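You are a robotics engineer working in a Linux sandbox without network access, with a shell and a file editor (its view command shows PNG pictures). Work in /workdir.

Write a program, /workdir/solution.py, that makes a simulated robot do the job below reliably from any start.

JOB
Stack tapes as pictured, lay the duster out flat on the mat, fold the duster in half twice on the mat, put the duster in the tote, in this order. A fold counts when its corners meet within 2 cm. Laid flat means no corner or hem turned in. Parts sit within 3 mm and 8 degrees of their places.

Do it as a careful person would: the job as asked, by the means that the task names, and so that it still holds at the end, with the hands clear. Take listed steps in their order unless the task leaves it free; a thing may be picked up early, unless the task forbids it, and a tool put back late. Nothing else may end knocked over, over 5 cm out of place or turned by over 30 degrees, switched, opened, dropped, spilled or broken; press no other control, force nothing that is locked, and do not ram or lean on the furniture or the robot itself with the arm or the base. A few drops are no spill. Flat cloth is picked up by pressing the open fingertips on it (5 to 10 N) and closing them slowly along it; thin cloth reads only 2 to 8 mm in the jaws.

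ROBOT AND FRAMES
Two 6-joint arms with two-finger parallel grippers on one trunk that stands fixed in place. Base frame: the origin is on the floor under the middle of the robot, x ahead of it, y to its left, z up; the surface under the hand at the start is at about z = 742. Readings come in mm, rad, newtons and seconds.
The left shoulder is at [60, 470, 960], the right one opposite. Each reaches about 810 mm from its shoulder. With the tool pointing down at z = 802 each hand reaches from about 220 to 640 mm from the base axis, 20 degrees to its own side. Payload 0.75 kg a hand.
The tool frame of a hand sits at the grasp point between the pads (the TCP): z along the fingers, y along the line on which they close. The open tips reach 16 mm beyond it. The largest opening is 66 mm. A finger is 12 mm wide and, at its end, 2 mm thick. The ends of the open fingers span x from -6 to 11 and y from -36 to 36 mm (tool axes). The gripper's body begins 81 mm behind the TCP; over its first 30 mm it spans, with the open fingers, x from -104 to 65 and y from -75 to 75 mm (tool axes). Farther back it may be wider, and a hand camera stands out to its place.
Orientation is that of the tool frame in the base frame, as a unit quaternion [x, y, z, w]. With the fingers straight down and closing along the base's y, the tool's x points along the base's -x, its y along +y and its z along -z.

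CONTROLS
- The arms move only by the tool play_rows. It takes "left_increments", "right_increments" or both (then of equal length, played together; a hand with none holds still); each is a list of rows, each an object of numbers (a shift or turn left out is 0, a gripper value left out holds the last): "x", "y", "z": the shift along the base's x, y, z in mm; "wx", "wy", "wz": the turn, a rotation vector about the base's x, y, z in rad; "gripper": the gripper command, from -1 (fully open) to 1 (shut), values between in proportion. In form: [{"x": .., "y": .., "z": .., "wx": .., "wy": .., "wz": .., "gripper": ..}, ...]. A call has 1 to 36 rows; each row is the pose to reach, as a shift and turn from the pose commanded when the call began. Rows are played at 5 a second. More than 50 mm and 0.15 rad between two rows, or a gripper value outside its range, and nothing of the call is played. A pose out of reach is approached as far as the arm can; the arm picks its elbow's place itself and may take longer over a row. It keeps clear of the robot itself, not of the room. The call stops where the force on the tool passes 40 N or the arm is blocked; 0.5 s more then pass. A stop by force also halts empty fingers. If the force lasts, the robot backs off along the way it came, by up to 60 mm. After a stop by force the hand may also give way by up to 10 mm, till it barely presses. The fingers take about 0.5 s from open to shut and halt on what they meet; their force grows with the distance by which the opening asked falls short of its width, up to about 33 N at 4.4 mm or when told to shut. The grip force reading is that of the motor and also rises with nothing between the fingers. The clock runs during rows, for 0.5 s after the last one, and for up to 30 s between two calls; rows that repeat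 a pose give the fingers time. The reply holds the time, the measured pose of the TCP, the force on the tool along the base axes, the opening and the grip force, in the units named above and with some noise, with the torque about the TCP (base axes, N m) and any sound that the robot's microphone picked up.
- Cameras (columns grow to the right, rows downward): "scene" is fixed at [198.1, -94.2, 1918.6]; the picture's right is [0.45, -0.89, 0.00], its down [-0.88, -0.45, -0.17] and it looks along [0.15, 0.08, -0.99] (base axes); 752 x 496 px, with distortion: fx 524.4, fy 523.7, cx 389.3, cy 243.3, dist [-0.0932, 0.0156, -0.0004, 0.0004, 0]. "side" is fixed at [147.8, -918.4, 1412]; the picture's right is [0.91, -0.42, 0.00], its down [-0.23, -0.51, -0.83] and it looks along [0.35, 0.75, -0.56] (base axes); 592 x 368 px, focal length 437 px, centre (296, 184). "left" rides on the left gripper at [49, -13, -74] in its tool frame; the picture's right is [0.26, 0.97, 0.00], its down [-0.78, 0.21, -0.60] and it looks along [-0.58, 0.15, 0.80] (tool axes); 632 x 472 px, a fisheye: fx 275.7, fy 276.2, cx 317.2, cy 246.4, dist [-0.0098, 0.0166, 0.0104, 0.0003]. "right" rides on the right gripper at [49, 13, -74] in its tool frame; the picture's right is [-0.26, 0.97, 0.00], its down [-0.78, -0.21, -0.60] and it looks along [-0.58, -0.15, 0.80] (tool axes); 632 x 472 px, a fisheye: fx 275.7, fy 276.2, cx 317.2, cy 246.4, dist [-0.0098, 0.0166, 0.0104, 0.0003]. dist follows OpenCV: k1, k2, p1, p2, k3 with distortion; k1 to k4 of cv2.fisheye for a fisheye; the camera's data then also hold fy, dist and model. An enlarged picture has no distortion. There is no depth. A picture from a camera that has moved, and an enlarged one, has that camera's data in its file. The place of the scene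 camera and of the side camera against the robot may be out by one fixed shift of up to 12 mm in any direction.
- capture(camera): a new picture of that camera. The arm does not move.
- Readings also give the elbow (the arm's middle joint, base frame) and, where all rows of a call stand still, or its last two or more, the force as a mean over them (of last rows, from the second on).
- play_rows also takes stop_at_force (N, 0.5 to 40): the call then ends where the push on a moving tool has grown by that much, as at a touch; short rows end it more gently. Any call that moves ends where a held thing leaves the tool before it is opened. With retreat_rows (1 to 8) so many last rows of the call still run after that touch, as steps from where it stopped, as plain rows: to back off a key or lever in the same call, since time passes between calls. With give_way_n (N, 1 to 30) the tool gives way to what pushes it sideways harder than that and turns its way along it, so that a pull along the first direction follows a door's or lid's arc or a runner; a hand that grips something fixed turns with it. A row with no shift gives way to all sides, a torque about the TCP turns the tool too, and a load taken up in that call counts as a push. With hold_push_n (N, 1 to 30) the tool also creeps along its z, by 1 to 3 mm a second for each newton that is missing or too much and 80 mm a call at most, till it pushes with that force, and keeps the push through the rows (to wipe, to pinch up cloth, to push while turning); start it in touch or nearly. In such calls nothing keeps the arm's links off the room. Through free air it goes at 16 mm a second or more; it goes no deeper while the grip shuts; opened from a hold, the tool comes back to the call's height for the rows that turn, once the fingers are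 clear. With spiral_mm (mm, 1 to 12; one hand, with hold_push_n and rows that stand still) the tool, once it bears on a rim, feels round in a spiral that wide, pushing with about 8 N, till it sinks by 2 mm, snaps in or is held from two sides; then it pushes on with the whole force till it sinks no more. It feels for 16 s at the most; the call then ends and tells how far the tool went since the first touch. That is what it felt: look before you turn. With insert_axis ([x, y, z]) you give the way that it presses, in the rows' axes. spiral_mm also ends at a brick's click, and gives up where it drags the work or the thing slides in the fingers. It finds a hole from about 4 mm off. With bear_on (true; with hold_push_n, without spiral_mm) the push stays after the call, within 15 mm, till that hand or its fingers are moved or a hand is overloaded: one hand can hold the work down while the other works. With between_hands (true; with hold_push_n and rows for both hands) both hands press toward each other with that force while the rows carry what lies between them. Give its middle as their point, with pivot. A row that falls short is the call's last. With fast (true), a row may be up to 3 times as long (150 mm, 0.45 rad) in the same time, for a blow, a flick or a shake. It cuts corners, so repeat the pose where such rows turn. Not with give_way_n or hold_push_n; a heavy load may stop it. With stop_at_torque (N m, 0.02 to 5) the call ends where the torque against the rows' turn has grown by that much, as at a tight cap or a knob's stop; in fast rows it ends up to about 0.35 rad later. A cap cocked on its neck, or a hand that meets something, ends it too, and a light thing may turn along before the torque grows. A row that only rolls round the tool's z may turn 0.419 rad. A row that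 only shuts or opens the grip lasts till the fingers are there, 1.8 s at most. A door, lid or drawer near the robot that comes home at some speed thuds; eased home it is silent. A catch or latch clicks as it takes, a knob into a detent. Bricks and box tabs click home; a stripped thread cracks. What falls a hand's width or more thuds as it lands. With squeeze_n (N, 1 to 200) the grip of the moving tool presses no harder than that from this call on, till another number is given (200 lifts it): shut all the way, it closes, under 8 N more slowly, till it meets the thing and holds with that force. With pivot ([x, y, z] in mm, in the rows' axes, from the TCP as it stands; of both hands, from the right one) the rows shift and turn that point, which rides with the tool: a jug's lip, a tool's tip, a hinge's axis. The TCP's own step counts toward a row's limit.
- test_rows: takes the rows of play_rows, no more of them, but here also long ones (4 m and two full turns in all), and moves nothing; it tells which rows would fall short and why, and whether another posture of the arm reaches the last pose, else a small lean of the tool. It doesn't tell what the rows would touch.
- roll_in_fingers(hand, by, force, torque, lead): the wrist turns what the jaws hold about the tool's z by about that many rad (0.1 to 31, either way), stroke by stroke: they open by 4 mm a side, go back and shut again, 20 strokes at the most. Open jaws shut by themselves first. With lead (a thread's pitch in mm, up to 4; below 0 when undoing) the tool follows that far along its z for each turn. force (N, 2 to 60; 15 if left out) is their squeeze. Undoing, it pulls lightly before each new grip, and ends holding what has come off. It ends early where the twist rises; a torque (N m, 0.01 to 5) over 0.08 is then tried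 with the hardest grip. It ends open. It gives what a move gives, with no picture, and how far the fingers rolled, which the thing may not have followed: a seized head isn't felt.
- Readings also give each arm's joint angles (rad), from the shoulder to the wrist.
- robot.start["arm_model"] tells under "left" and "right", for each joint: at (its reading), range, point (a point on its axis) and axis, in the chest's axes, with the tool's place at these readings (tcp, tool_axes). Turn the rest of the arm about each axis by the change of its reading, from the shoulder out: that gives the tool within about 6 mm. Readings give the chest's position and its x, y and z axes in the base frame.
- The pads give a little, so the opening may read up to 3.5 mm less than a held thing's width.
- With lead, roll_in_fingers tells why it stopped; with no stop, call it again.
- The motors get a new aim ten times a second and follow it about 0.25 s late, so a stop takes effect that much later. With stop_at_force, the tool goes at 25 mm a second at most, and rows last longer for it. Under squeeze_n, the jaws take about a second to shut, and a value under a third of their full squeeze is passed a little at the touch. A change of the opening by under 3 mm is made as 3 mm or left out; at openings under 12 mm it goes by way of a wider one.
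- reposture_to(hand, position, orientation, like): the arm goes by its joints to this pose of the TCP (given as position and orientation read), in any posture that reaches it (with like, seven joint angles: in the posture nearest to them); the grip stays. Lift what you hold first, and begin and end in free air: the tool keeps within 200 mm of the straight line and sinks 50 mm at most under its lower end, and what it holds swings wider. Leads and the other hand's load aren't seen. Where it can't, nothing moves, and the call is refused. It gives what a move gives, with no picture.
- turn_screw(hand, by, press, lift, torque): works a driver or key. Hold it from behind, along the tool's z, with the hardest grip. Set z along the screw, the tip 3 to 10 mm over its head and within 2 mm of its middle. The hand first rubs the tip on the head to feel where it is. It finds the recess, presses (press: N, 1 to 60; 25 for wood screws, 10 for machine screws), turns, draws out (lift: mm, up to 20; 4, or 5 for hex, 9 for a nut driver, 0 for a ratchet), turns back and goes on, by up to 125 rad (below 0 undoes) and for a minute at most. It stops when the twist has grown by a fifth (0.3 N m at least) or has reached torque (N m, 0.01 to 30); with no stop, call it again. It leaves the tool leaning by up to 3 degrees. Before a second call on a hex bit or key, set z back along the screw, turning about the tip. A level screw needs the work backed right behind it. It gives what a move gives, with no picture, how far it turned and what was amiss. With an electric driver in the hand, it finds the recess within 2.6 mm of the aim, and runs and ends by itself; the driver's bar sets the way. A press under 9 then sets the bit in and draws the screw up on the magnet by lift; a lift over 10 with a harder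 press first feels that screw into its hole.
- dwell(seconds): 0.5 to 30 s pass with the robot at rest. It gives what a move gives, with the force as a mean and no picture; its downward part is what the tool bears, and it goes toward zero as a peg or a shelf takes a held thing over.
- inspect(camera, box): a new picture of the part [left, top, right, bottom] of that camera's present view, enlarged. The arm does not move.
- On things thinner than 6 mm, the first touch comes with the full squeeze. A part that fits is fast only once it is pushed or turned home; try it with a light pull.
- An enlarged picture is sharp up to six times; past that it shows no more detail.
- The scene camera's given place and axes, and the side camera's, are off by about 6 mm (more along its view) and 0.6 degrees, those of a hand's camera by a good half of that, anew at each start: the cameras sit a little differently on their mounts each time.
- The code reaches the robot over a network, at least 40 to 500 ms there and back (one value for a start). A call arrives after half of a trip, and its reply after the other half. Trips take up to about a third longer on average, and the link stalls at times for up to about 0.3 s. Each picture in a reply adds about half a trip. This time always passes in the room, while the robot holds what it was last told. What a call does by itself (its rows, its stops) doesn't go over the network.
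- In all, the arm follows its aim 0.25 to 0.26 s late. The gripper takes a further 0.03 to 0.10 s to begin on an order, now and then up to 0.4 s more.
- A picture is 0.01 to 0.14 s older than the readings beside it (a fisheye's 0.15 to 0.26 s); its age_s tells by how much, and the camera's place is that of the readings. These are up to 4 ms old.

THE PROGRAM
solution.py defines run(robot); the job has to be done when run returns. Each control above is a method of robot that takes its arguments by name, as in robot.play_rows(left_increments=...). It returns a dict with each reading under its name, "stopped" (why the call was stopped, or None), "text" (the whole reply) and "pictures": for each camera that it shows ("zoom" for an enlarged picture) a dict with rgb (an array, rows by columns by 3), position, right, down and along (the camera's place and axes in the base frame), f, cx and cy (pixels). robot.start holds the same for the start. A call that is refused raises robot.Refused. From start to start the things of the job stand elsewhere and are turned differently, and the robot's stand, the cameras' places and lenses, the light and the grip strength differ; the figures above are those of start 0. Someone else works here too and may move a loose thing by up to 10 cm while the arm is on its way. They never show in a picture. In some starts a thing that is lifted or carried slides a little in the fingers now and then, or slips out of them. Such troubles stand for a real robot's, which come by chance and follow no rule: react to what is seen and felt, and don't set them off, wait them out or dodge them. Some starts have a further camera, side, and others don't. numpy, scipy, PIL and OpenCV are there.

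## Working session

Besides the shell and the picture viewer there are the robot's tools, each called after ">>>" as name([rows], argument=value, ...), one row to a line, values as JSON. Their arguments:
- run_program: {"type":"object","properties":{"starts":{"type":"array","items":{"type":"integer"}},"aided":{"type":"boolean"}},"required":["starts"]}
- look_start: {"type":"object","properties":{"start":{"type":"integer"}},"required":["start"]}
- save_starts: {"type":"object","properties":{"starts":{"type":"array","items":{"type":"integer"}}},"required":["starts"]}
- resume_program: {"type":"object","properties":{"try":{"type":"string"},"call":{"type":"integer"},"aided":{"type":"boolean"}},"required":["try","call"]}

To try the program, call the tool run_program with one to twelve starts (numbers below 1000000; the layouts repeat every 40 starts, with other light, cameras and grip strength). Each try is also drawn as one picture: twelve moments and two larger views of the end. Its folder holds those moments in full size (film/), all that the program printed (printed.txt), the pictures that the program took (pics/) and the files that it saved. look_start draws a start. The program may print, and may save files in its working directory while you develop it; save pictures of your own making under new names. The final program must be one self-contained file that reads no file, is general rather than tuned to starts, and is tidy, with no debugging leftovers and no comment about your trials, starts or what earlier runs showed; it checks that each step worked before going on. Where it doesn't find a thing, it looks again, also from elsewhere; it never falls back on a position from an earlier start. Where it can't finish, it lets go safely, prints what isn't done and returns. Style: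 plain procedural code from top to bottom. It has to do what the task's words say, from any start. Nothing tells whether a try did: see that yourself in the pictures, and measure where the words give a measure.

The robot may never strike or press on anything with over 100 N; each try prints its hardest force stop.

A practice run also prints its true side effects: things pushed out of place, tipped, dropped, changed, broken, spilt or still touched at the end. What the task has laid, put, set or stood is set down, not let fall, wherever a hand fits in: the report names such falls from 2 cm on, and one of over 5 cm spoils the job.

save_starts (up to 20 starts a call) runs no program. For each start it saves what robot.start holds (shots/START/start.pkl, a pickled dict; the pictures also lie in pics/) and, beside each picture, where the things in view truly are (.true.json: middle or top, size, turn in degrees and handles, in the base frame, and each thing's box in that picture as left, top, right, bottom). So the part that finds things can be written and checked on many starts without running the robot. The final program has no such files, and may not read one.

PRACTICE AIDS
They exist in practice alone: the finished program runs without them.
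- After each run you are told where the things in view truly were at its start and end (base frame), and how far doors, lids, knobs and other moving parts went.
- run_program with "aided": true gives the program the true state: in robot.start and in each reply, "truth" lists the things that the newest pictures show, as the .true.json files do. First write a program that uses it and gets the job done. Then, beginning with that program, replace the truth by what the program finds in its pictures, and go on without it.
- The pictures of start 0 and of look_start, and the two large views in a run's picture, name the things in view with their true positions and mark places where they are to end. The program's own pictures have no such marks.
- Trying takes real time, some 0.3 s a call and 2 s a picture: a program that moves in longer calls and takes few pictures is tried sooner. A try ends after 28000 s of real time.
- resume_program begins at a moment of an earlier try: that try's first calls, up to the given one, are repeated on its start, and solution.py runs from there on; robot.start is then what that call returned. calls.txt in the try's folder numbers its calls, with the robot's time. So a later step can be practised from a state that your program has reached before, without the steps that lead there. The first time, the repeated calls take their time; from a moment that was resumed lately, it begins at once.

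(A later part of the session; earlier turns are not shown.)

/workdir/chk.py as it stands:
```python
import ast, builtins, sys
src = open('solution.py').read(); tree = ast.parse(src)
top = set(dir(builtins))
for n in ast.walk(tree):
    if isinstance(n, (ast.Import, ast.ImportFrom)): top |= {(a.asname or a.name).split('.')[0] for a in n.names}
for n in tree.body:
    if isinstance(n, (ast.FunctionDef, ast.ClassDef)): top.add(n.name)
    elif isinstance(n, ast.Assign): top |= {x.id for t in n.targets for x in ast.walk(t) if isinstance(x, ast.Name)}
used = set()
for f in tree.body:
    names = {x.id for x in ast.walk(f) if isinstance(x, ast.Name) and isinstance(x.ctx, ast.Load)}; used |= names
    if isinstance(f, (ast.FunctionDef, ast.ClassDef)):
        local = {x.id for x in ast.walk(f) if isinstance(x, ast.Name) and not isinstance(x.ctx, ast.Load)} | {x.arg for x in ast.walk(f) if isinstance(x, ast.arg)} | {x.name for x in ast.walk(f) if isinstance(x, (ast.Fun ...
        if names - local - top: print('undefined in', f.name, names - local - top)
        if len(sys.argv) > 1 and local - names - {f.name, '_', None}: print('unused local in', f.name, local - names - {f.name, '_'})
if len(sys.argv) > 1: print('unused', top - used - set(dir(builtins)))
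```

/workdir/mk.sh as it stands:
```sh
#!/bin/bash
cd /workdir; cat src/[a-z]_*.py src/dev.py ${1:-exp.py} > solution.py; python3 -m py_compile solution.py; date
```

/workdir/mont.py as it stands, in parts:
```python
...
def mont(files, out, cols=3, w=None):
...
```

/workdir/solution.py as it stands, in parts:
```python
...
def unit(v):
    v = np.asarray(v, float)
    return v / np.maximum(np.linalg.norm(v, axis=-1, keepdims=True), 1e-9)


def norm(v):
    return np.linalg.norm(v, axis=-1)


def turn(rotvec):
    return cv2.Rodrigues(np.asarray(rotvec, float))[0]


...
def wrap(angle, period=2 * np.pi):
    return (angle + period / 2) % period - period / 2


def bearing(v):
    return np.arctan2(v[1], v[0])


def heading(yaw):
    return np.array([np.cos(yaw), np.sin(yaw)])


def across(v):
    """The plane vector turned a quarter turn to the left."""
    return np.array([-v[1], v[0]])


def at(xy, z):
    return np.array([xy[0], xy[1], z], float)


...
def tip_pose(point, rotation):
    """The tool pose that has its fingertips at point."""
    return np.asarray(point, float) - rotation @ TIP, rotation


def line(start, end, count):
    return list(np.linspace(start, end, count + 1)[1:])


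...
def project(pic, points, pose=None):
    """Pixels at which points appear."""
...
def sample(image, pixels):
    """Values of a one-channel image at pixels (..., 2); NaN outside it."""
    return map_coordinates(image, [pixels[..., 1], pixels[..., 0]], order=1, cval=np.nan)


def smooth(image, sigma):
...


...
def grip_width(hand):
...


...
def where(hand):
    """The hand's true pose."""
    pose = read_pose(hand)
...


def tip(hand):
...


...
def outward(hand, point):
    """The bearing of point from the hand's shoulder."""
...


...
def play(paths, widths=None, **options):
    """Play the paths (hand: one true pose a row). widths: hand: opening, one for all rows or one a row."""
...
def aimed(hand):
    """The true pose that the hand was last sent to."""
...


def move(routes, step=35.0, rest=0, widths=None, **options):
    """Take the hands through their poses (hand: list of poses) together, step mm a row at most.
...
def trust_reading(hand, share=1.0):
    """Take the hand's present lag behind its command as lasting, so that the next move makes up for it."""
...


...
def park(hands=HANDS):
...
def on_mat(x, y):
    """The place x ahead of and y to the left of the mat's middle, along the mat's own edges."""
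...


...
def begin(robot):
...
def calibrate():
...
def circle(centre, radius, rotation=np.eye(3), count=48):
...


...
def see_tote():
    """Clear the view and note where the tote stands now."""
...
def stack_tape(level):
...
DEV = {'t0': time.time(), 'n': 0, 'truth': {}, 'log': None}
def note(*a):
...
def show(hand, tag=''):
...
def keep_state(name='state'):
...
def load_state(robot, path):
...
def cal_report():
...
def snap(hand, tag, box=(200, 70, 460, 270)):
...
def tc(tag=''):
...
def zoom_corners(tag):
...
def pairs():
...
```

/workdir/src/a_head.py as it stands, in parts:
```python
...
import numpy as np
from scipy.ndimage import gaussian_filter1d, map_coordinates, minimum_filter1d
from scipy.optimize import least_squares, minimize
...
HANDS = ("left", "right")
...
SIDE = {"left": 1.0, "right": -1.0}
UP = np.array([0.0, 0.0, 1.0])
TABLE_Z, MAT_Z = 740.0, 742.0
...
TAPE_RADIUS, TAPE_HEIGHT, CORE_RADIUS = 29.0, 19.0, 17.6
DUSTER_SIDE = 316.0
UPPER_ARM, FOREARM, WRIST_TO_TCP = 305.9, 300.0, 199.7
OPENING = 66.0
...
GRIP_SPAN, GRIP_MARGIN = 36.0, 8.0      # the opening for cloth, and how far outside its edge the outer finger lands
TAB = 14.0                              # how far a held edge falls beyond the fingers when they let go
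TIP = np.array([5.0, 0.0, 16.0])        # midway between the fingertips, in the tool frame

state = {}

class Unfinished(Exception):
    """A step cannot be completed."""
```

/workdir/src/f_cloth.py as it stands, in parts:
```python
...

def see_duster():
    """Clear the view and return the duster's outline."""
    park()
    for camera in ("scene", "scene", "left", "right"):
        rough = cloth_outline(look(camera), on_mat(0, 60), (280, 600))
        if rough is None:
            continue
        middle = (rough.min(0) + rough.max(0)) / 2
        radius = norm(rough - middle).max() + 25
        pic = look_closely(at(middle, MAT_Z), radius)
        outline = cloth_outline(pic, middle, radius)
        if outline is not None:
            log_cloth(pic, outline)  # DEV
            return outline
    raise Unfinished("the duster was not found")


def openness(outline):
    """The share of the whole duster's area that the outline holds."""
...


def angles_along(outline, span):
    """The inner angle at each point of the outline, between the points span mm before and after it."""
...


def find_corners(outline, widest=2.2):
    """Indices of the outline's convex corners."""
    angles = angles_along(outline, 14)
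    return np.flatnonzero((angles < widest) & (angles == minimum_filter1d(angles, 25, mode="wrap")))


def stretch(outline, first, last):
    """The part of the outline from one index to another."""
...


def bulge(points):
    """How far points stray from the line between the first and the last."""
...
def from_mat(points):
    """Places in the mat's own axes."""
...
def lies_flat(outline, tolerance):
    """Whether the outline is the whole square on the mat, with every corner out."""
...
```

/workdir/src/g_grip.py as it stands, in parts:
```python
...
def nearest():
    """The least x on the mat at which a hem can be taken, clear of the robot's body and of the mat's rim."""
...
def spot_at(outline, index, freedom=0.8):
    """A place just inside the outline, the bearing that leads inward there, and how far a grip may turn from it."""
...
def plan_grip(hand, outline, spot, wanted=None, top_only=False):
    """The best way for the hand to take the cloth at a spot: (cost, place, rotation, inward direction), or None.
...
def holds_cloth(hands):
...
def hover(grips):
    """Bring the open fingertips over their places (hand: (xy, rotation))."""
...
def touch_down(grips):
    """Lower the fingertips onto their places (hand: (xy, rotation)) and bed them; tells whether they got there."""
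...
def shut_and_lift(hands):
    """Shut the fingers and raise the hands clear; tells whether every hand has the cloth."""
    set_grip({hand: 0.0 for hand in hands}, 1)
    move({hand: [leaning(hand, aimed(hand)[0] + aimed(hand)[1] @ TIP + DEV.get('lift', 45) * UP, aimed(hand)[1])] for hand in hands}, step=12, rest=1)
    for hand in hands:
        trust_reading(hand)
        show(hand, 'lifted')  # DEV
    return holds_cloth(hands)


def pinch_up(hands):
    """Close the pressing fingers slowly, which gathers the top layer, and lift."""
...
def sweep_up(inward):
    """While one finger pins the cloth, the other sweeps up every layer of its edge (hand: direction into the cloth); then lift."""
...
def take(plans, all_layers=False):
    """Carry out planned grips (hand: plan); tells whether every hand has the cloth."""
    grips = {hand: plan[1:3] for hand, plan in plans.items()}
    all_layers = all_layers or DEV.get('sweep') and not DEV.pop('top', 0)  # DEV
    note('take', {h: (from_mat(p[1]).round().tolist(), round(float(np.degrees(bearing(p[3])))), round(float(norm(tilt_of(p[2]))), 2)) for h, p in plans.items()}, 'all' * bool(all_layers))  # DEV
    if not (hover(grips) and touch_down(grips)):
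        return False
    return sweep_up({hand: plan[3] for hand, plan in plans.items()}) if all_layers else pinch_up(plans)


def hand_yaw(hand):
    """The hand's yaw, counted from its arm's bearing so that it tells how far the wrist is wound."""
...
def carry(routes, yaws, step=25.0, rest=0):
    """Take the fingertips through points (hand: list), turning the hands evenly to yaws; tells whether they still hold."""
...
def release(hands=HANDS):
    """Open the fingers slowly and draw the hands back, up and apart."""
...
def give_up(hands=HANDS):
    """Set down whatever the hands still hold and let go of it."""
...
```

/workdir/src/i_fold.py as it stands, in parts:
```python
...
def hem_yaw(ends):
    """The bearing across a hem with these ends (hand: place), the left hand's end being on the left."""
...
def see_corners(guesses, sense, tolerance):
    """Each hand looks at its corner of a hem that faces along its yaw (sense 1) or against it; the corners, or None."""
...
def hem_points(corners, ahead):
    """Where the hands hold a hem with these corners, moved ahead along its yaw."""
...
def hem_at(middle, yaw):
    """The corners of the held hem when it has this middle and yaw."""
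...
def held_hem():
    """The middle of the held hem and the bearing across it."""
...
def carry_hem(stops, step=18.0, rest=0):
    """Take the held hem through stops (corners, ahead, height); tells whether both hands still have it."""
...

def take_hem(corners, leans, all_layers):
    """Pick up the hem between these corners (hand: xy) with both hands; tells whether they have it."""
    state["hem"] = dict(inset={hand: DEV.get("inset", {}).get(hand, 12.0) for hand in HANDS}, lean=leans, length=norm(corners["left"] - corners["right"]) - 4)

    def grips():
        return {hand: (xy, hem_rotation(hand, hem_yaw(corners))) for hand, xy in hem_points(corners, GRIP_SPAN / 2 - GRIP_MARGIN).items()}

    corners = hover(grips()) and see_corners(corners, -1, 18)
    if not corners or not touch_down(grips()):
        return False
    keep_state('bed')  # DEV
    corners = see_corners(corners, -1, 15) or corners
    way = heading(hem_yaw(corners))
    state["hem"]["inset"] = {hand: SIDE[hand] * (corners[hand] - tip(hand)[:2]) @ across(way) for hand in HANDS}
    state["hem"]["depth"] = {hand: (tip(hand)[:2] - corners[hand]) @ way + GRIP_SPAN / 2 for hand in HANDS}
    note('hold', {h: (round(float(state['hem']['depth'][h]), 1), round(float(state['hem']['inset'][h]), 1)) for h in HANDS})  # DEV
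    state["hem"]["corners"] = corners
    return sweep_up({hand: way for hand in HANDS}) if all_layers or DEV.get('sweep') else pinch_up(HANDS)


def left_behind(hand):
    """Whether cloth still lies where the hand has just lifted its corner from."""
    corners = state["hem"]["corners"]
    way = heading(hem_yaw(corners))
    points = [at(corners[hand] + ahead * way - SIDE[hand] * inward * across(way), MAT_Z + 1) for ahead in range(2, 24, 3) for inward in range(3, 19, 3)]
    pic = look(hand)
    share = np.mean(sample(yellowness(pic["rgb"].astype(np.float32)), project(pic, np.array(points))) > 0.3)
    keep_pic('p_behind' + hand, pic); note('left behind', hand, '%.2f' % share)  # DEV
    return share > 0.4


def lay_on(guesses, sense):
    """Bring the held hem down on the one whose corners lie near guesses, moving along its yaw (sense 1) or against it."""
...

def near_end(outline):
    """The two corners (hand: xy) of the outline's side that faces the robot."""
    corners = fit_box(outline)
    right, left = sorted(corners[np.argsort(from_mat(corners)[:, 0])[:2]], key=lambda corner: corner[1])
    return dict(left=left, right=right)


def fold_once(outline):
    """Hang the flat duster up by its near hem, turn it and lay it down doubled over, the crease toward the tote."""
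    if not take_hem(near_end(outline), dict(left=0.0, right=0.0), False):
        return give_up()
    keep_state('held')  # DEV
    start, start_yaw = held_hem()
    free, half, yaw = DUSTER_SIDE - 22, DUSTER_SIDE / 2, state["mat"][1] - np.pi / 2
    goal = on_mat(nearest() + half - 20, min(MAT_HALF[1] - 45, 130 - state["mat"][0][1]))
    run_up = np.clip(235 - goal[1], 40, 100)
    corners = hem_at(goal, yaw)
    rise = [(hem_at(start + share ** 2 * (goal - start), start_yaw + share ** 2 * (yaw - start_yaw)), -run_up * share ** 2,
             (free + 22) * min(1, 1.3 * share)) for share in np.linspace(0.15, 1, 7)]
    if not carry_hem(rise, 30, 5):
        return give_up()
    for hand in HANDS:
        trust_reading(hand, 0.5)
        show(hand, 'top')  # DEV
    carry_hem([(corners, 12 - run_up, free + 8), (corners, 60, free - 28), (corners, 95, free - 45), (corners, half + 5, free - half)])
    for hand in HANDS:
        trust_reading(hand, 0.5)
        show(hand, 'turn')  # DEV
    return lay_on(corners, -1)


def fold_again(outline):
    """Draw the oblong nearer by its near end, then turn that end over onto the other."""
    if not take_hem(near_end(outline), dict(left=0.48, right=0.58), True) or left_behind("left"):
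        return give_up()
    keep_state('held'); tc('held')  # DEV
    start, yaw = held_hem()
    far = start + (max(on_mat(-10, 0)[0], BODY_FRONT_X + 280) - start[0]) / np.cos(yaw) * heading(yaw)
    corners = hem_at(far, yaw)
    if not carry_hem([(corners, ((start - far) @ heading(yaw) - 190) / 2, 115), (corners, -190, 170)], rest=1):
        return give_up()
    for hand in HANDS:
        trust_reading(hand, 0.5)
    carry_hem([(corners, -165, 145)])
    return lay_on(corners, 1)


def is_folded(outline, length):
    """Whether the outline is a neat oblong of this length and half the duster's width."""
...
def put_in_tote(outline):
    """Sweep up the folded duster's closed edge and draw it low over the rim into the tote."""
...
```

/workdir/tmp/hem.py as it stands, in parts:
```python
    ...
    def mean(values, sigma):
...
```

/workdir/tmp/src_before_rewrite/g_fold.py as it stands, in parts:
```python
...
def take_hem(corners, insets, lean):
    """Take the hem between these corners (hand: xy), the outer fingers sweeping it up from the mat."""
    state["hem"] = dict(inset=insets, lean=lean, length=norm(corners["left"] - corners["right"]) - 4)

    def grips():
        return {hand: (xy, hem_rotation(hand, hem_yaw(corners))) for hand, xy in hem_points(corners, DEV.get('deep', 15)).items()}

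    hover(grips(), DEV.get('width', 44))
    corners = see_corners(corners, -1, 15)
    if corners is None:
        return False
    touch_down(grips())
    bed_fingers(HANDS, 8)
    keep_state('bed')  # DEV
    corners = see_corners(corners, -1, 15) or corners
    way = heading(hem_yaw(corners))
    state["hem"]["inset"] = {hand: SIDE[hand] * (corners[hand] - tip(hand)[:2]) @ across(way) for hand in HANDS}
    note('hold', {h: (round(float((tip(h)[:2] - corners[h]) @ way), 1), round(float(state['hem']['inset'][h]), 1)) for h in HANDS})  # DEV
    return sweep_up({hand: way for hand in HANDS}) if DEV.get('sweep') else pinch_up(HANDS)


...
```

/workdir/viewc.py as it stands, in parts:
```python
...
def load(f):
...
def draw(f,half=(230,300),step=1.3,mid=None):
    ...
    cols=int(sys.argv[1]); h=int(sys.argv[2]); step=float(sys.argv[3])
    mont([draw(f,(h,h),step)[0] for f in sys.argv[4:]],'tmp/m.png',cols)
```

```bash
cd /workdir && cp -r src src_046 && python3 - <<'E'
import re
p='src/f_cloth.py'; s=open(p).read()
s=s.replace('''def see_duster():
    """Clear the view and return the duster's outline."""
    park()
''','''def see_duster(idle=HANDS):
    """Take the idle hands out of the view; a close picture of the duster and its outline."""
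    park(idle)
''').replace("            return outline\n    raise Unfinished(\"the duster was not found\")","            return pic, outline\n    raise Unfinished(\"the duster was not found\")")
s=s.replace('''def find_corners(outline, widest=2.2):
    """Indices of the outline's convex corners."""
    angles = angles_along(outline, 14)
    return np.flatnonzero((angles < widest) & (angles == minimum_filter1d(angles, 25, mode="wrap")))
''','''def hem_likeness(pic, outline):
    """How much each point of the outline looks like a bare hem, from 0 to 1.

    Unlike most folds a hem runs straight, has no shading along its rim and cuts the twill at 45 degrees."""
    inward = across(unit(np.roll(outline, -6, 0) - np.roll(outline, 6, 0)).T).T
    places = outline[:, None] + np.arange(2, 21)[:, None] * inward[:, None]
    pixels = project(pic, np.insert(places.reshape(-1, 2), 2, MAT_Z + 2, axis=1)).reshape(places.shape)
    strip = np.log(np.nan_to_num(sample(pic["rgb"][..., :2].sum(2, dtype=float), pixels)) + 5)
    shading = np.ptp(gaussian_filter1d(strip[:, :9], 6, axis=0, mode="wrap"), axis=1)
    ripple = (smooth(strip, 1) - smooth(strip, 3))[:, 1:]
    ripple /= np.sqrt(smooth(ripple ** 2, 4) + 0.005 ** 2)
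    run, depth = np.indices(ripple.shape)
    waves = [np.exp(2j * np.pi * (run + slope * depth) / TWILL_PITCH) for slope in (-1, 1)]
    twill = np.max([abs(gaussian_filter1d((ripple * wave).mean(1), 13, mode="wrap")) for wave in waves], axis=0)
    bend = angles_along(outline, 10) - np.pi
    return gaussian_filter1d(np.exp(-(shading / 0.065) ** 2 - (bend / 0.35) ** 2) * np.minimum(twill / 0.16, 1), 5, mode="wrap")
''')
open(p,'w').write(s)
p='src/a_head.py'; s=open(p).read()
s=s.replace("DUSTER_SIDE = 316.0\n","DUSTER_SIDE, TWILL_PITCH = 316.0, 13.7  # the pitch of the weave's diagonal ribs is taken along a hem\n")
s=s.replace("TAB = 14.0                              # how far a held edge falls beyond the fingers when they let go\n","INSET = 30                              # a hem is held this far from its corner, which a grip would leave curled\nTAB = 15.0                              # how far a held edge falls beyond the fingers when they let go\n")
s=s.replace(", minimum_filter1d","")
open(p,'w').write(s)
E
grep -n "minimum_filter1d" src/*.py
cat > src/h_spread.py <<'E'
# ---------------------------------------------------------------- laying the duster flat

def hem_spot(outline, index):
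    return spot_at(outline, index, 0.45)


def first_plan(hand, outline, merit, least, spot=hem_spot, top_only=False):
    """The hand's grip at the best point of the outline that it reaches and whose merit passes least, or None."""
    for place in state["missed"]:
        merit = merit - 0.4 * (norm(outline - place) < 35)
    for index in 5 * np.argsort(-merit[::5]):
        if merit[index] < least:
            break
        plan = plan_grip(hand, outline, spot(outline, index), top_only=top_only)
        if plan:
            note('choose', hand, 'merit %.2f of %.2f' % (merit[index], merit.max()))  # DEV
            return plan
    return None


def loose_end(hand, outline, hems, top_only=False):
    """A grip on a bare hem beside a corner, or else at the end that sticks out most; or None."""
    square = np.exp(-((angles_along(outline, 16) - 1.65) / 0.4) ** 2)
    corner = square * np.sqrt(np.roll(hems, 20) * np.roll(hems, -20))
    beside = np.max([np.roll(corner, sense * step) for sense in (-1, 1) for step in range(INSET - 6, INSET + 3)], axis=0)
    out = norm(outline - outline.mean(0))
    return (first_plan(hand, outline, np.sqrt(hems * beside) * (0.5 + out / 400), 0.3, top_only=top_only)
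            or first_plan(hand, outline, out / 200 + 0.25 * square, -1, spot_at, top_only))


def fetch(plan):
    """The right hand draws the duster to where the left one reaches it."""
    if not take({"right": plan}):
        return give_up(["right"])
    goal = at((on_mat(nearest() + 55, 0)[0], 90), MAT_Z + 10)
    carry({"right": [tip("right") + 160 * UP, goal + 160 * UP, goal]}, {"right": outward("right", goal)})
    release(["right"])


def trail_left(yaw):
    """The left hand hangs the duster up and trails it down leftward, which lays its lowest part bare."""
    start = at((on_mat(nearest() + 60, 0)[0], max(-140, on_mat(0, -185)[1])), MAT_Z + 420)
    end = at(start[:2] + (0, 550), MAT_Z + 22)
    top = at(tip("left")[:2] + 0.45 * (start - tip("left"))[:2], MAT_Z + 460)
    if not carry({"left": line(tip("left"), top, 4) + line(top, start, 4)}, {"left": yaw}, 35, 5):
        return False
    bend = start + (0, 130, -45)
    return carry({"left": line(start, bend, 2) + line(bend, end, 6)}, {"left": yaw}, 25, 1)


def open_out(plan):
    """Hold the duster by two hems and trail it down doubled askew, which lays a whole hem bare."""
    if not take({"left": plan}):
        return give_up(["left"])
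    yaws = sorted((0.0, -2.7), key=lambda yaw: abs(yaw - hand_yaw("left"))) + [-1.3]
    for yaw, least in zip(yaws, (0.45, 0.35, 0.15)):
        if not trail_left(yaw):
            return give_up(["left"])
        DEV['tag'] = 'T%.1f' % yaw  # DEV
        pic, outline = see_duster(["right"])
        DEV['tag'] = ''  # DEV
        apart = norm(outline - tip("left")[:2])
        note('tail %.0f' % apart.max())  # DEV
        if apart.max() < 0.9 * DUSTER_SIDE:
            break
        merit = hem_likeness(pic, outline) * np.interp(apart, (180, 250, 350, 410), (0, 1, 1, 0.35))
        second = first_plan("right", outline, merit, least)
        if second and take({"right": second}):
            return spread(False, True)
        if second:
            give_up(["right"])
            park(["right"])
    release(["left"])


def pull(hand):
    """The force across the arm's plane, where the joints' friction hardly shows."""
    force = np.array(state["reading"].get(hand + "_mean force", state["reading"][hand + "_wrist_force"]))
    return -SIDE[hand] * force[:2] @ across(heading(outward(hand, tip(hand))))


def carry_both(stops, span, yaws, step=25.0, rest=0):
    """Take the hands, span apart across the mat, through stops (x and y on the mat, height)."""
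    return carry({hand: [at(on_mat(x, y + SIDE[hand] * span / 2), MAT_Z + height) for x, y, height in stops] for hand in HANDS},
                 yaws, step, rest)


def spread(by_hem, away):
    """Lift the duster with both hands, draw it taut and trail it down over the mat, toward the robot or away from it."""
    held = (tip("left") - tip("right"))[:2]
    middle, span = (tip("left") + tip("right"))[:2] / 2, norm(held) - 6
    swing = wrap(state["mat"][1] + np.pi / 2 - bearing(held))
    yaws = {hand: hand_yaw(hand) + swing for hand in HANDS}
    free = DUSTER_SIDE - 20
    side = np.clip(-state["mat"][0][1], -12, 12) if by_hem else max(25, 20 - state["mat"][0][1])
    high = on_mat(-60, side)
    routes = {hand: [at(middle + share ** 2 * (high - middle) + SIDE[hand] * span / 2 * heading(bearing(held) + swing * share ** 2),
                        MAT_Z + (free + 30) * min(1, 1.3 * share)) for share in np.linspace(0.15, 1, 7)] for hand in HANDS}
    if not carry(routes, yaws, 30, 3):
        return give_up()
    while span < 1.45 * DUSTER_SIDE and pull("left") + pull("right") < 2.5 and holds_cloth(HANDS):
        note('  span', round(span), round(norm(tip('left') - tip('right')), 1), 'pull %.1f %.1f' % (pull('left'), pull('right')), grip_width('left'), grip_width('right'))  # DEV
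        span += 9
        carry_both([(-60, side, free + 30)], span, yaws, 30, 2)
    span = norm(tip("left") - tip("right")) - 3
    note('taut', round(span), 'away', away, 'swing %.2f' % swing, 'pull %.1f %.1f' % (pull('left'), pull('right')))  # DEV
    near = nearest() + TAB
    if away:
        end = near + min(DUSTER_SIDE, DUSTER_SIDE ** 2 / (span + INSET)) - 2 * TAB
        approach = [(-222, side, free + 30), (-222, side, end - near - 10)]
        trail = [(-120, side, end - near - 35), (end - 25, side, 32)]
    else:
        end = near
        approach = [(205, side, free + 30), (195, side, free + 8)]
        trail = [(85, side, free - 25), (end + 25, side, 32)]
    if not carry_both(approach, span, yaws, 25, 3):
        return give_up()
    for hand in HANDS:
        trust_reading(hand, 0.5)
    carry_both(trail, span, yaws, 22)
    for hand in HANDS:
        trust_reading(hand)
    carry_both([(end, side, 14)], span, yaws, 12, 1)
    for hand in HANDS: show(hand, 'down %s' % from_mat(tip(hand)))  # DEV
    release()


def hem_grips(outline, hems, favour):
    """Grips for both hands, far apart on one straight hem, or None; favour is the best way for the hem to face."""
    count, options, plans = len(outline), [], {}
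    crooked = abs(angles_along(outline, INSET + 6) - np.pi)
    for first in range(0, count, 5):
        for last in np.arange(first + 170, first + 280, 5) % count:
            hem = stretch(outline, first, last)
            length, likeness = norm(hem[-1] - hem[0]), stretch(hems, first, last).mean()
            if 0.9 * len(hem) < length < DUSTER_SIDE - 2 * INSET + 6 and likeness > 0.38 and bulge(hem) < 24:
                facing = -across(unit(hem[-1] - hem[0])) @ favour
                merit = length / 200 + likeness + 0.15 * (hems[first] + hems[last] + facing) - 1.5 * (np.maximum(crooked[[first, last]], 0.3) ** 2).sum()
                options.append((merit, first, last))
    for merit, first, last in sorted(options, reverse=True):
        if merit < 1.1:
            break
        for ends in ((first, last), (last, first)):
            if abs(wrap(bearing(outline[ends[0]] - outline[ends[1]]) - np.pi / 2)) < 1.9:
                for hand, index in zip(HANDS, ends):
                    if (hand, index) not in plans:
                        plans[hand, index] = plan_grip(hand, outline, hem_spot(outline, index))
                if all(plans[key] for key in zip(HANDS, ends)):
                    note('hem merit %.2f of %.2f' % (merit, max(options)[0]), 'length %.0f' % norm(outline[first] - outline[last]), 'like %.2f' % stretch(hems, first, last).mean())  # DEV
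                    return {hand: plans[hand, index] for hand, index in zip(HANDS, ends)}
    note('no hem', max(options, default=None))  # DEV
    return None


def lay_flat():
    """Open the duster step by step until it lies flat on the mat; its outline."""
    rounds, spreads, touch_ups = 0, 0, 0
    for _ in range(DEV.get('steps', 24)):
        pic, outline = see_duster()
        if lies_flat(outline, 9 + 1.5 * touch_ups):
            return outline
        hems, nearly = hem_likeness(pic, outline), openness(outline) > 0.85
        plans = spreads < (7 if nearly else 3) and hem_grips(outline, hems, heading(np.pi))
        note('ACTION', 'hem' if plans else 'open')  # DEV
        if plans:
            spreads, touch_ups = spreads + 1, touch_ups + nearly
            if take(plans):
                spread(True, (outline.mean(0) - tip("right")[:2]) @ across((tip("left") - tip("right"))[:2]) > 0)
            else:
                give_up()
            continue
        rounds, spreads = rounds + 1, 0
        plan = loose_end("left", outline, hems, rounds % 4 == 0)
        if plan:
            open_out(plan)
        elif loose_end("right", outline, hems):
            fetch(loose_end("right", outline, hems))
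        else:
            break
    raise Unfinished("the duster could not be laid flat")


E
python3 - <<'E'
p='/workdir/src/g_grip.py'; s=open(p).read()
s=s.replace('''    all_layers = all_layers or DEV.get('sweep') and not DEV.pop('top', 0)  # DEV
''','')
s=s.replace('''    if not (hover(grips) and touch_down(grips)):
        return False
    return sweep_up({hand: plan[3] for hand, plan in plans.items()}) if all_layers else pinch_up(plans)
''','''    held = hover(grips) and touch_down(grips) and (sweep_up({hand: plan[3] for hand, plan in plans.items()}) if all_layers else pinch_up(plans))
    state["missed"] = [] if held else state["missed"] + [plan[1] for plan in plans.values()]
    return held
''')
s=s.replace("DEV.get('lift', 45)","45")
open(p,'w').write(s)
p='/workdir/src/a_head.py'; s=open(p).read()
s=s.replace("state = {}","state = dict(missed=[])")
open(p,'w').write(s)
p='/workdir/src/i_fold.py'; s=open(p).read()
s=s.replace('''def take_hem(corners, leans, all_layers):''','''def take_hem(corners, insets, leans, all_layers):''')
s=s.replace('''inset={hand: DEV.get("inset", {}).get(hand, 12.0) for hand in HANDS}''','inset=insets')
s=s.replace('''    corners = see_corners(corners, -1, 15) or corners
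''','''    corners = see_corners(corners, -1, 9) or corners
''')
s=s.replace("if all_layers or DEV.get('sweep') else","if all_layers else")
a=s.index('def left_behind'); b=s.index('def near_end')
s=s[:a]+'''def lay_on(guesses, sense, tab, left_share):
    """Bring the held hem down, tab short of the one with corners near guesses, along its yaw (sense 1) or against it.

    left_share is the weight of the left corner against the right one in lining the hems up."""
    if not carry_hem([(guesses, -(tab + 75) * sense, 78)], rest=2):
        return give_up()
    corners = see_corners(guesses, sense, 70) or guesses
    yaw = hem_yaw(corners)
    middle = corners["right"] + left_share * (corners["left"] - corners["right"])
    corners = hem_at(middle + (0.5 - left_share) * state["hem"]["length"] * across(heading(yaw)), yaw)
    keep_state('mid'); tc('mid')  # DEV
    for distance, height in ((tab + 28, 42), (tab + 11, 25), (tab, 15)):
        for hand in HANDS:
            trust_reading(hand)
        carry_hem([(corners, -distance * sense, height)], 12, 1)
    for hand in HANDS: show(hand, 'low %s' % ((tip(hand) - at(hem_points(corners, -tab * sense)[hand], MAT_Z + 15)) @ turn(hem_yaw(corners) * UP))); snap(hand, 'low' + hand)  # DEV
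    keep_state('low')  # DEV
    return holds_cloth(HANDS) or give_up()


def shifted(hand, by, height):
    """The hand's pose with the fingertips moved by a plane vector and set to a height over the mat."""
    place, rotation = aimed(hand)
    return tip_pose(at((place + rotation @ TIP)[:2] + by, MAT_Z + height), rotation)


def iron(hands, way):
    """One finger of each shut hand pins the cloth while the other strokes it flat in the direction way."""
    play({hand: [aimed(hand)] * 5 for hand in hands}, hold_push_n=4, insert_axis=[0, 0, -1])
    starts = {hand: (tip(hand)[:2], where(hand)[1]) for hand in hands}
    for opening in np.arange(1, 6) * 12.8:
        paths = {hand: [tip_pose(at(start + opening / 2 * way, tip(hand)[2]), rotation)] * 3 for hand, (start, rotation) in starts.items()}
        play(paths, {hand: opening for hand in hands}, hold_push_n=4, insert_axis=[0, 0, -1])
    move({hand: [shifted(hand, 0, 60)] for hand in hands}, 15)


'''+s[b:]
s=s.replace("take_hem(near_end(outline), dict(left=0.0, right=0.0), False)","take_hem(near_end(outline), dict(left=INSET + 2, right=INSET + 2), dict(left=0.0, right=0.0), False)")
s=s.replace('''    return lay_on(corners, -1)
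''','''    if not lay_on(corners, -1, TAB, 0.5):
        return False
    release()
    return True
''')
s=s.replace('''dict(left=0.48, right=0.58), True) or left_behind("left"):''','''dict(left=INSET - 2, right=8), dict(left=0.48, right=0.56), True):''')
s=s.replace('''    return lay_on(corners, 1)
''','''    if not lay_on(corners, 1, state["hem"]["depth"]["left"] + 13, 1.0):
        return False
    way = heading(held_hem()[1])
    play({hand: [aimed(hand)] * 3 for hand in HANDS}, {hand: [14, 20, 24] for hand in HANDS})
    move({hand: [shifted(hand, 0, 60)] for hand in HANDS}, 15)
    tc('released'); snap('left', 'a')  # DEV
    back = dict(left=14 * across(way) - 38 * way, right=-38 * way)
    move({hand: [shifted(hand, back[hand], height) for height in (60, 14)] for hand in HANDS}, 15, 1, {hand: 0 for hand in HANDS})
    iron(HANDS, way)
    tc('ironed'); snap('left', 'b')  # DEV
    release()
    return True
''')
open(p,'w').write(s)
E
cat > full.py <<'E'
@guarded
def run(robot):
    DEV['steps'] = 8
    begin(robot); calibrate(); cal_report()
    for level in range(4): stack_tape(level)
    o = lay_flat(); tc('FLAT')
    note('fold1', fold_once(o)); o = see_duster()[1]; note('F1 ok', is_folded(o, DUSTER_SIDE)); tc('F1'); pairs(); zoom_corners('f1')
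    note('fold2', fold_again(o)); o = see_duster()[1]; note('F2 ok', is_folded(o, DUSTER_SIDE / 2)); tc('F2'); zoom_corners('f2')
    see_tote(); note('tote', put_in_tote(o)); park(); o = see_duster()[1]; tc('END')
E
cp full.py exp.py; ./mk.sh; python3 chk.py
cat > tmp/plan.py <<'E'
import sys,time; sys.path.insert(0,'.')
from viewc import *
import solution as S
from solution import *
class R: start={'time_s':0}
S.note=lambda *a:print('   ',*a)
ims=[]
fs=sys.argv[3:]
for f in fs:
    load_state(R(),f.replace('_cloth','_state')); d=load(f); o=d['outline']; h=hem_likeness(d['pic'],o); t=time.time(); print(f,'%.2f'%openness(o))
    p=hem_grips(o,h,heading(np.pi)) or {'left':loose_end('left',o,h)}
    im,P,_=draw(f,(200,215),430/int(sys.argv[2]))
    for i in range(0,len(o),3):
        if h[i]>.3: cv2.circle(im,P(o[i]),1,(255,0,0) if h[i]>0.5 else (0,255,0),-1)
    for hand,q in p.items():
        if q: cv2.line(im,P(q[1]-18*q[3]),P(q[1]+18*q[3]),(255,0,255) if hand=='left' else (255,255,255),2)
    ims.append(im); print('    %.1fs'%(time.time()-t))
mont(ims,'tmp/m.png',int(sys.argv[1]))
E
python3 tmp/plan.py 8 245 $(for s in 7 1 17 8; do ls runs/046_start$s/*_cloth.pkl | head -8; done) | tr '\n' ' ' | sed 's/runs\/046_/\n/g; s/  */ /g' | cut -c1-150
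```

```text
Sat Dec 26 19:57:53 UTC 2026

start7/177_cloth.pkl 0.26 no hem (np.float64(0.14651508418722337), 545, np.int64(715)) choose left merit 0.40 of 0.40 0.1s 
start7/197_cloth.pkl 0.32 no hem None choose left merit 0.31 of 0.31 0.1s 
start7/217_cloth.pkl 0.43 hem merit 1.66 of 1.66 length 227 like 0.75 0.1s 
start7/241_cloth.pkl 0.57 hem merit 1.18 of 1.79 length 256 like 0.59 1.4s 
start7/274_cloth.pkl 0.95 hem merit 2.08 of 2.08 length 253 like 0.67 0.2s 
start7/295_cloth.pkl 0.98 hem merit 2.04 of 2.04 length 254 like 0.80 0.2s 
start7/314_cloth.pkl 0.37 hem merit 1.23 of 1.23 length 188 like 0.51 0.1s 
start7/338_cloth.pkl 0.53 hem merit 1.39 of 1.71 length 186 like 0.60 0.9s 
start1/168_cloth.pkl 0.26 no hem None choose left merit 0.81 of 0.81 0.1s 
start1/193_cloth.pkl 0.42 no hem (np.float64(-2.2895546198077072), 560, np.int64(730)) choose left merit 0.70 of 0.70 0.1s 
start1/217_cloth.pkl 0.43 hem merit 1.18 of 1.18 length 174 like 0.57 0.1s 
start1/242_cloth.pkl 0.43 no hem (np.float64(1.0598855329226338), 565, np.int64(765)) choose left merit 1.20 of 1.20 0.1s 
start1/266_cloth.pkl 0.49 hem merit 1.40 of 1.40 length 247 like 0.46 0.1s 
start1/293_cloth.pkl 0.49 no hem (np.float64(1.5113722316567015), 380, np.int64(570)) choose left merit 0.45 of 0.60 0.6s 
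start1/333_cloth.pkl 0.80 hem merit 1.78 of 1.78 length 223 like 0.76 0.2s 
start1/370_cloth.pkl 0.78 hem merit 1.73 of 1.80 length 229 like 0.82 0.8s 
start17/278_cloth.pkl 0.24 no hem None choose left merit 0.78 of 0.79 0.1s 
start17/298_cloth.pkl 0.33 no hem None choose left merit 1.13 of 1.14 0.3s 
start17/319_cloth.pkl 0.32 no hem None choose left merit 1.26 of 1.27 0.1s 
start17/344_cloth.pkl 0.54 hem merit 1.49 of 1.56 length 222 like 0.60 0.4s 
start17/375_cloth.pkl 0.92 hem merit 2.26 of 2.26 length 258 like 0.85 0.2s 
start17/400_cloth.pkl 0.88 hem merit 1.68 of 1.86 length 253 like 0.47 1.1s 
start17/425_cloth.pkl 0.96 hem merit 2.02 of 2.02 length 248 like 0.73 0.1s 
start17/445_cloth.pkl 0.26 hem merit 1.44 of 1.44 length 251 like 0.45 0.1s 
start8/167_cloth.pkl 0.25 no hem None choose left merit 0.80 of 0.80 0.1s 
start8/192_cloth.pkl 0.33 hem merit 1.28 of 1.28 length 193 like 0.43 0.1s 
start8/216_cloth.pkl 0.45 no hem (np.float64(1.914899661864884), 25, np.int64(265)) choose left merit 0.53 of 0.55 0.3s 
start8/245_cloth.pkl 0.34 no hem (np.float64(0.6645196052305359), 395, np.int64(565)) choose left merit 0.57 of 0.58 0.1s 
start8/288_cloth.pkl 0.78 hem merit 2.01 of 2.01 length 254 like 0.78 0.2s 
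start8/322_cloth.pkl 0.95 hem merit 1.92 of 1.93 length 244 like 0.76 0.2s 
start8/356_cloth.pkl 1.00 hem merit 1.92 of 1.96 length 253 like 0.67 0.4s 
start8/394_cloth.pkl 0.48 no hem None choose left merit 0.75 of 0.75 0.1s 
```

View /workdir/tmp/m.png

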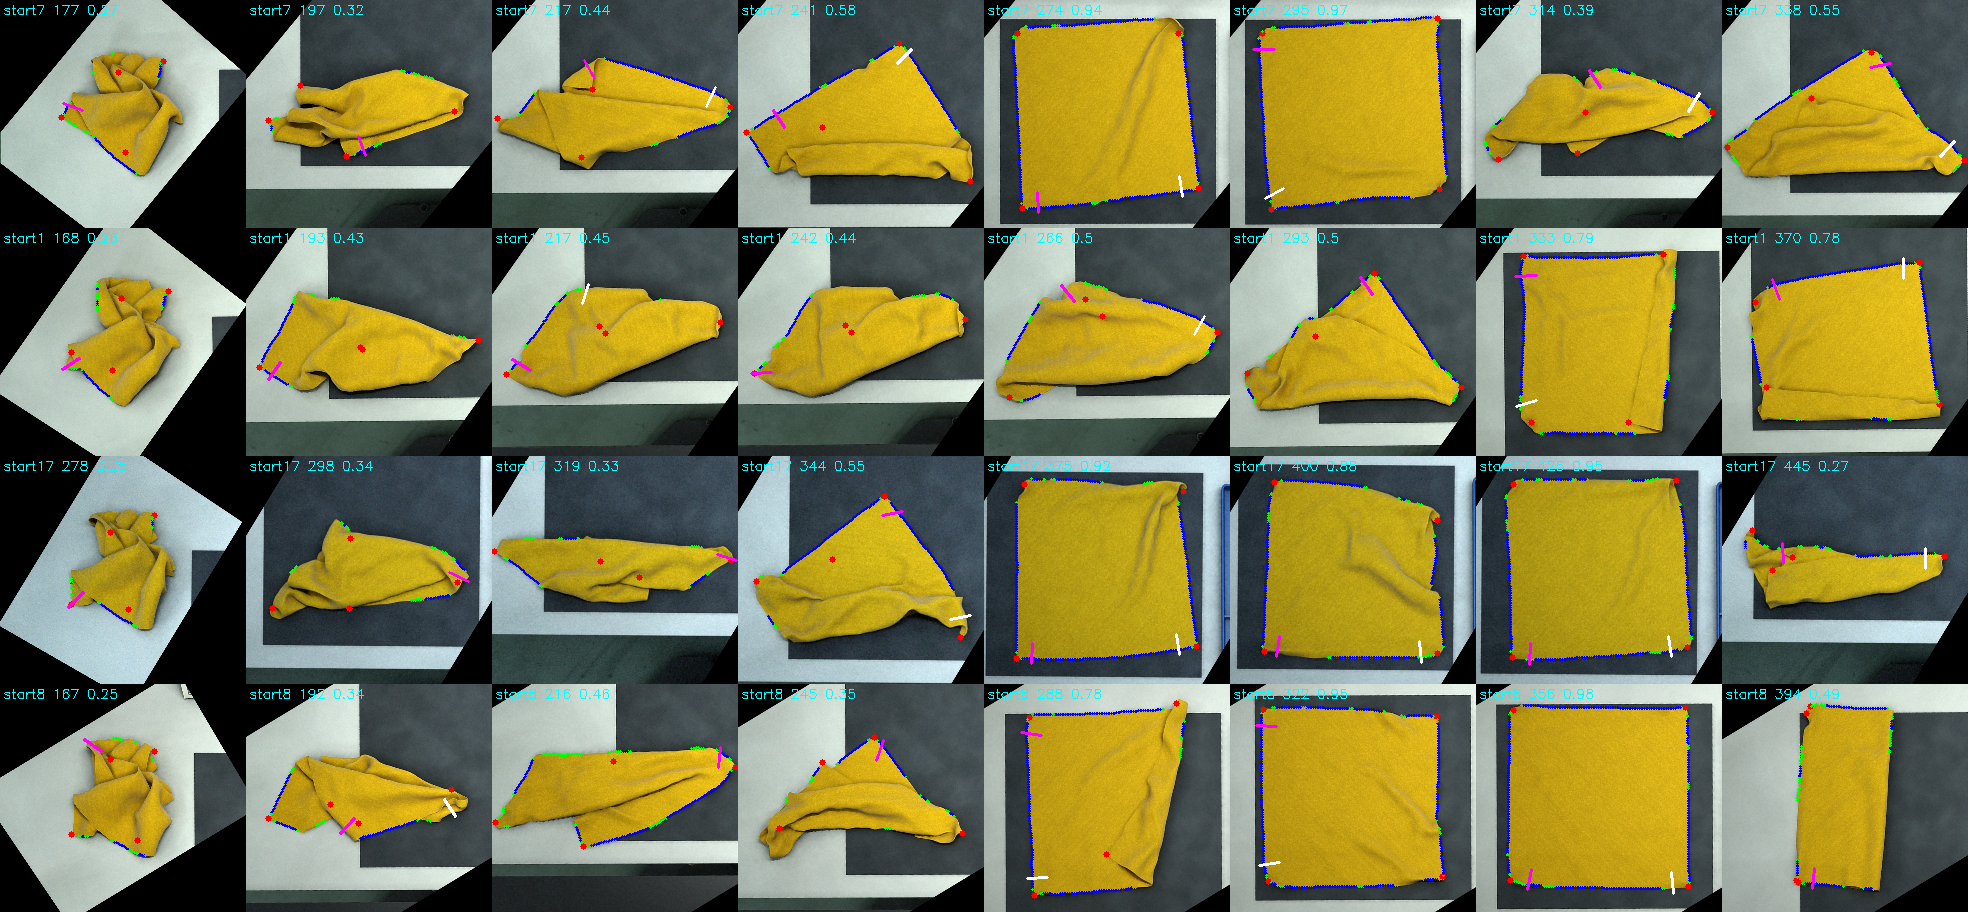

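```bash
cd /workdir && python3 - <<'E'
p='src/h_spread.py'; s=open(p).read()
s=s.replace("0.15 * (hems[first] + hems[last] + facing)","0.3 * (hems[first] + hems[last]) + 0.15 * facing").replace("merit < 1.1:","merit < 1.4:")
open(p,'w').write(s)
E
./mk.sh; python3 chk.py
```

```text
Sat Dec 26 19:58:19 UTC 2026
```

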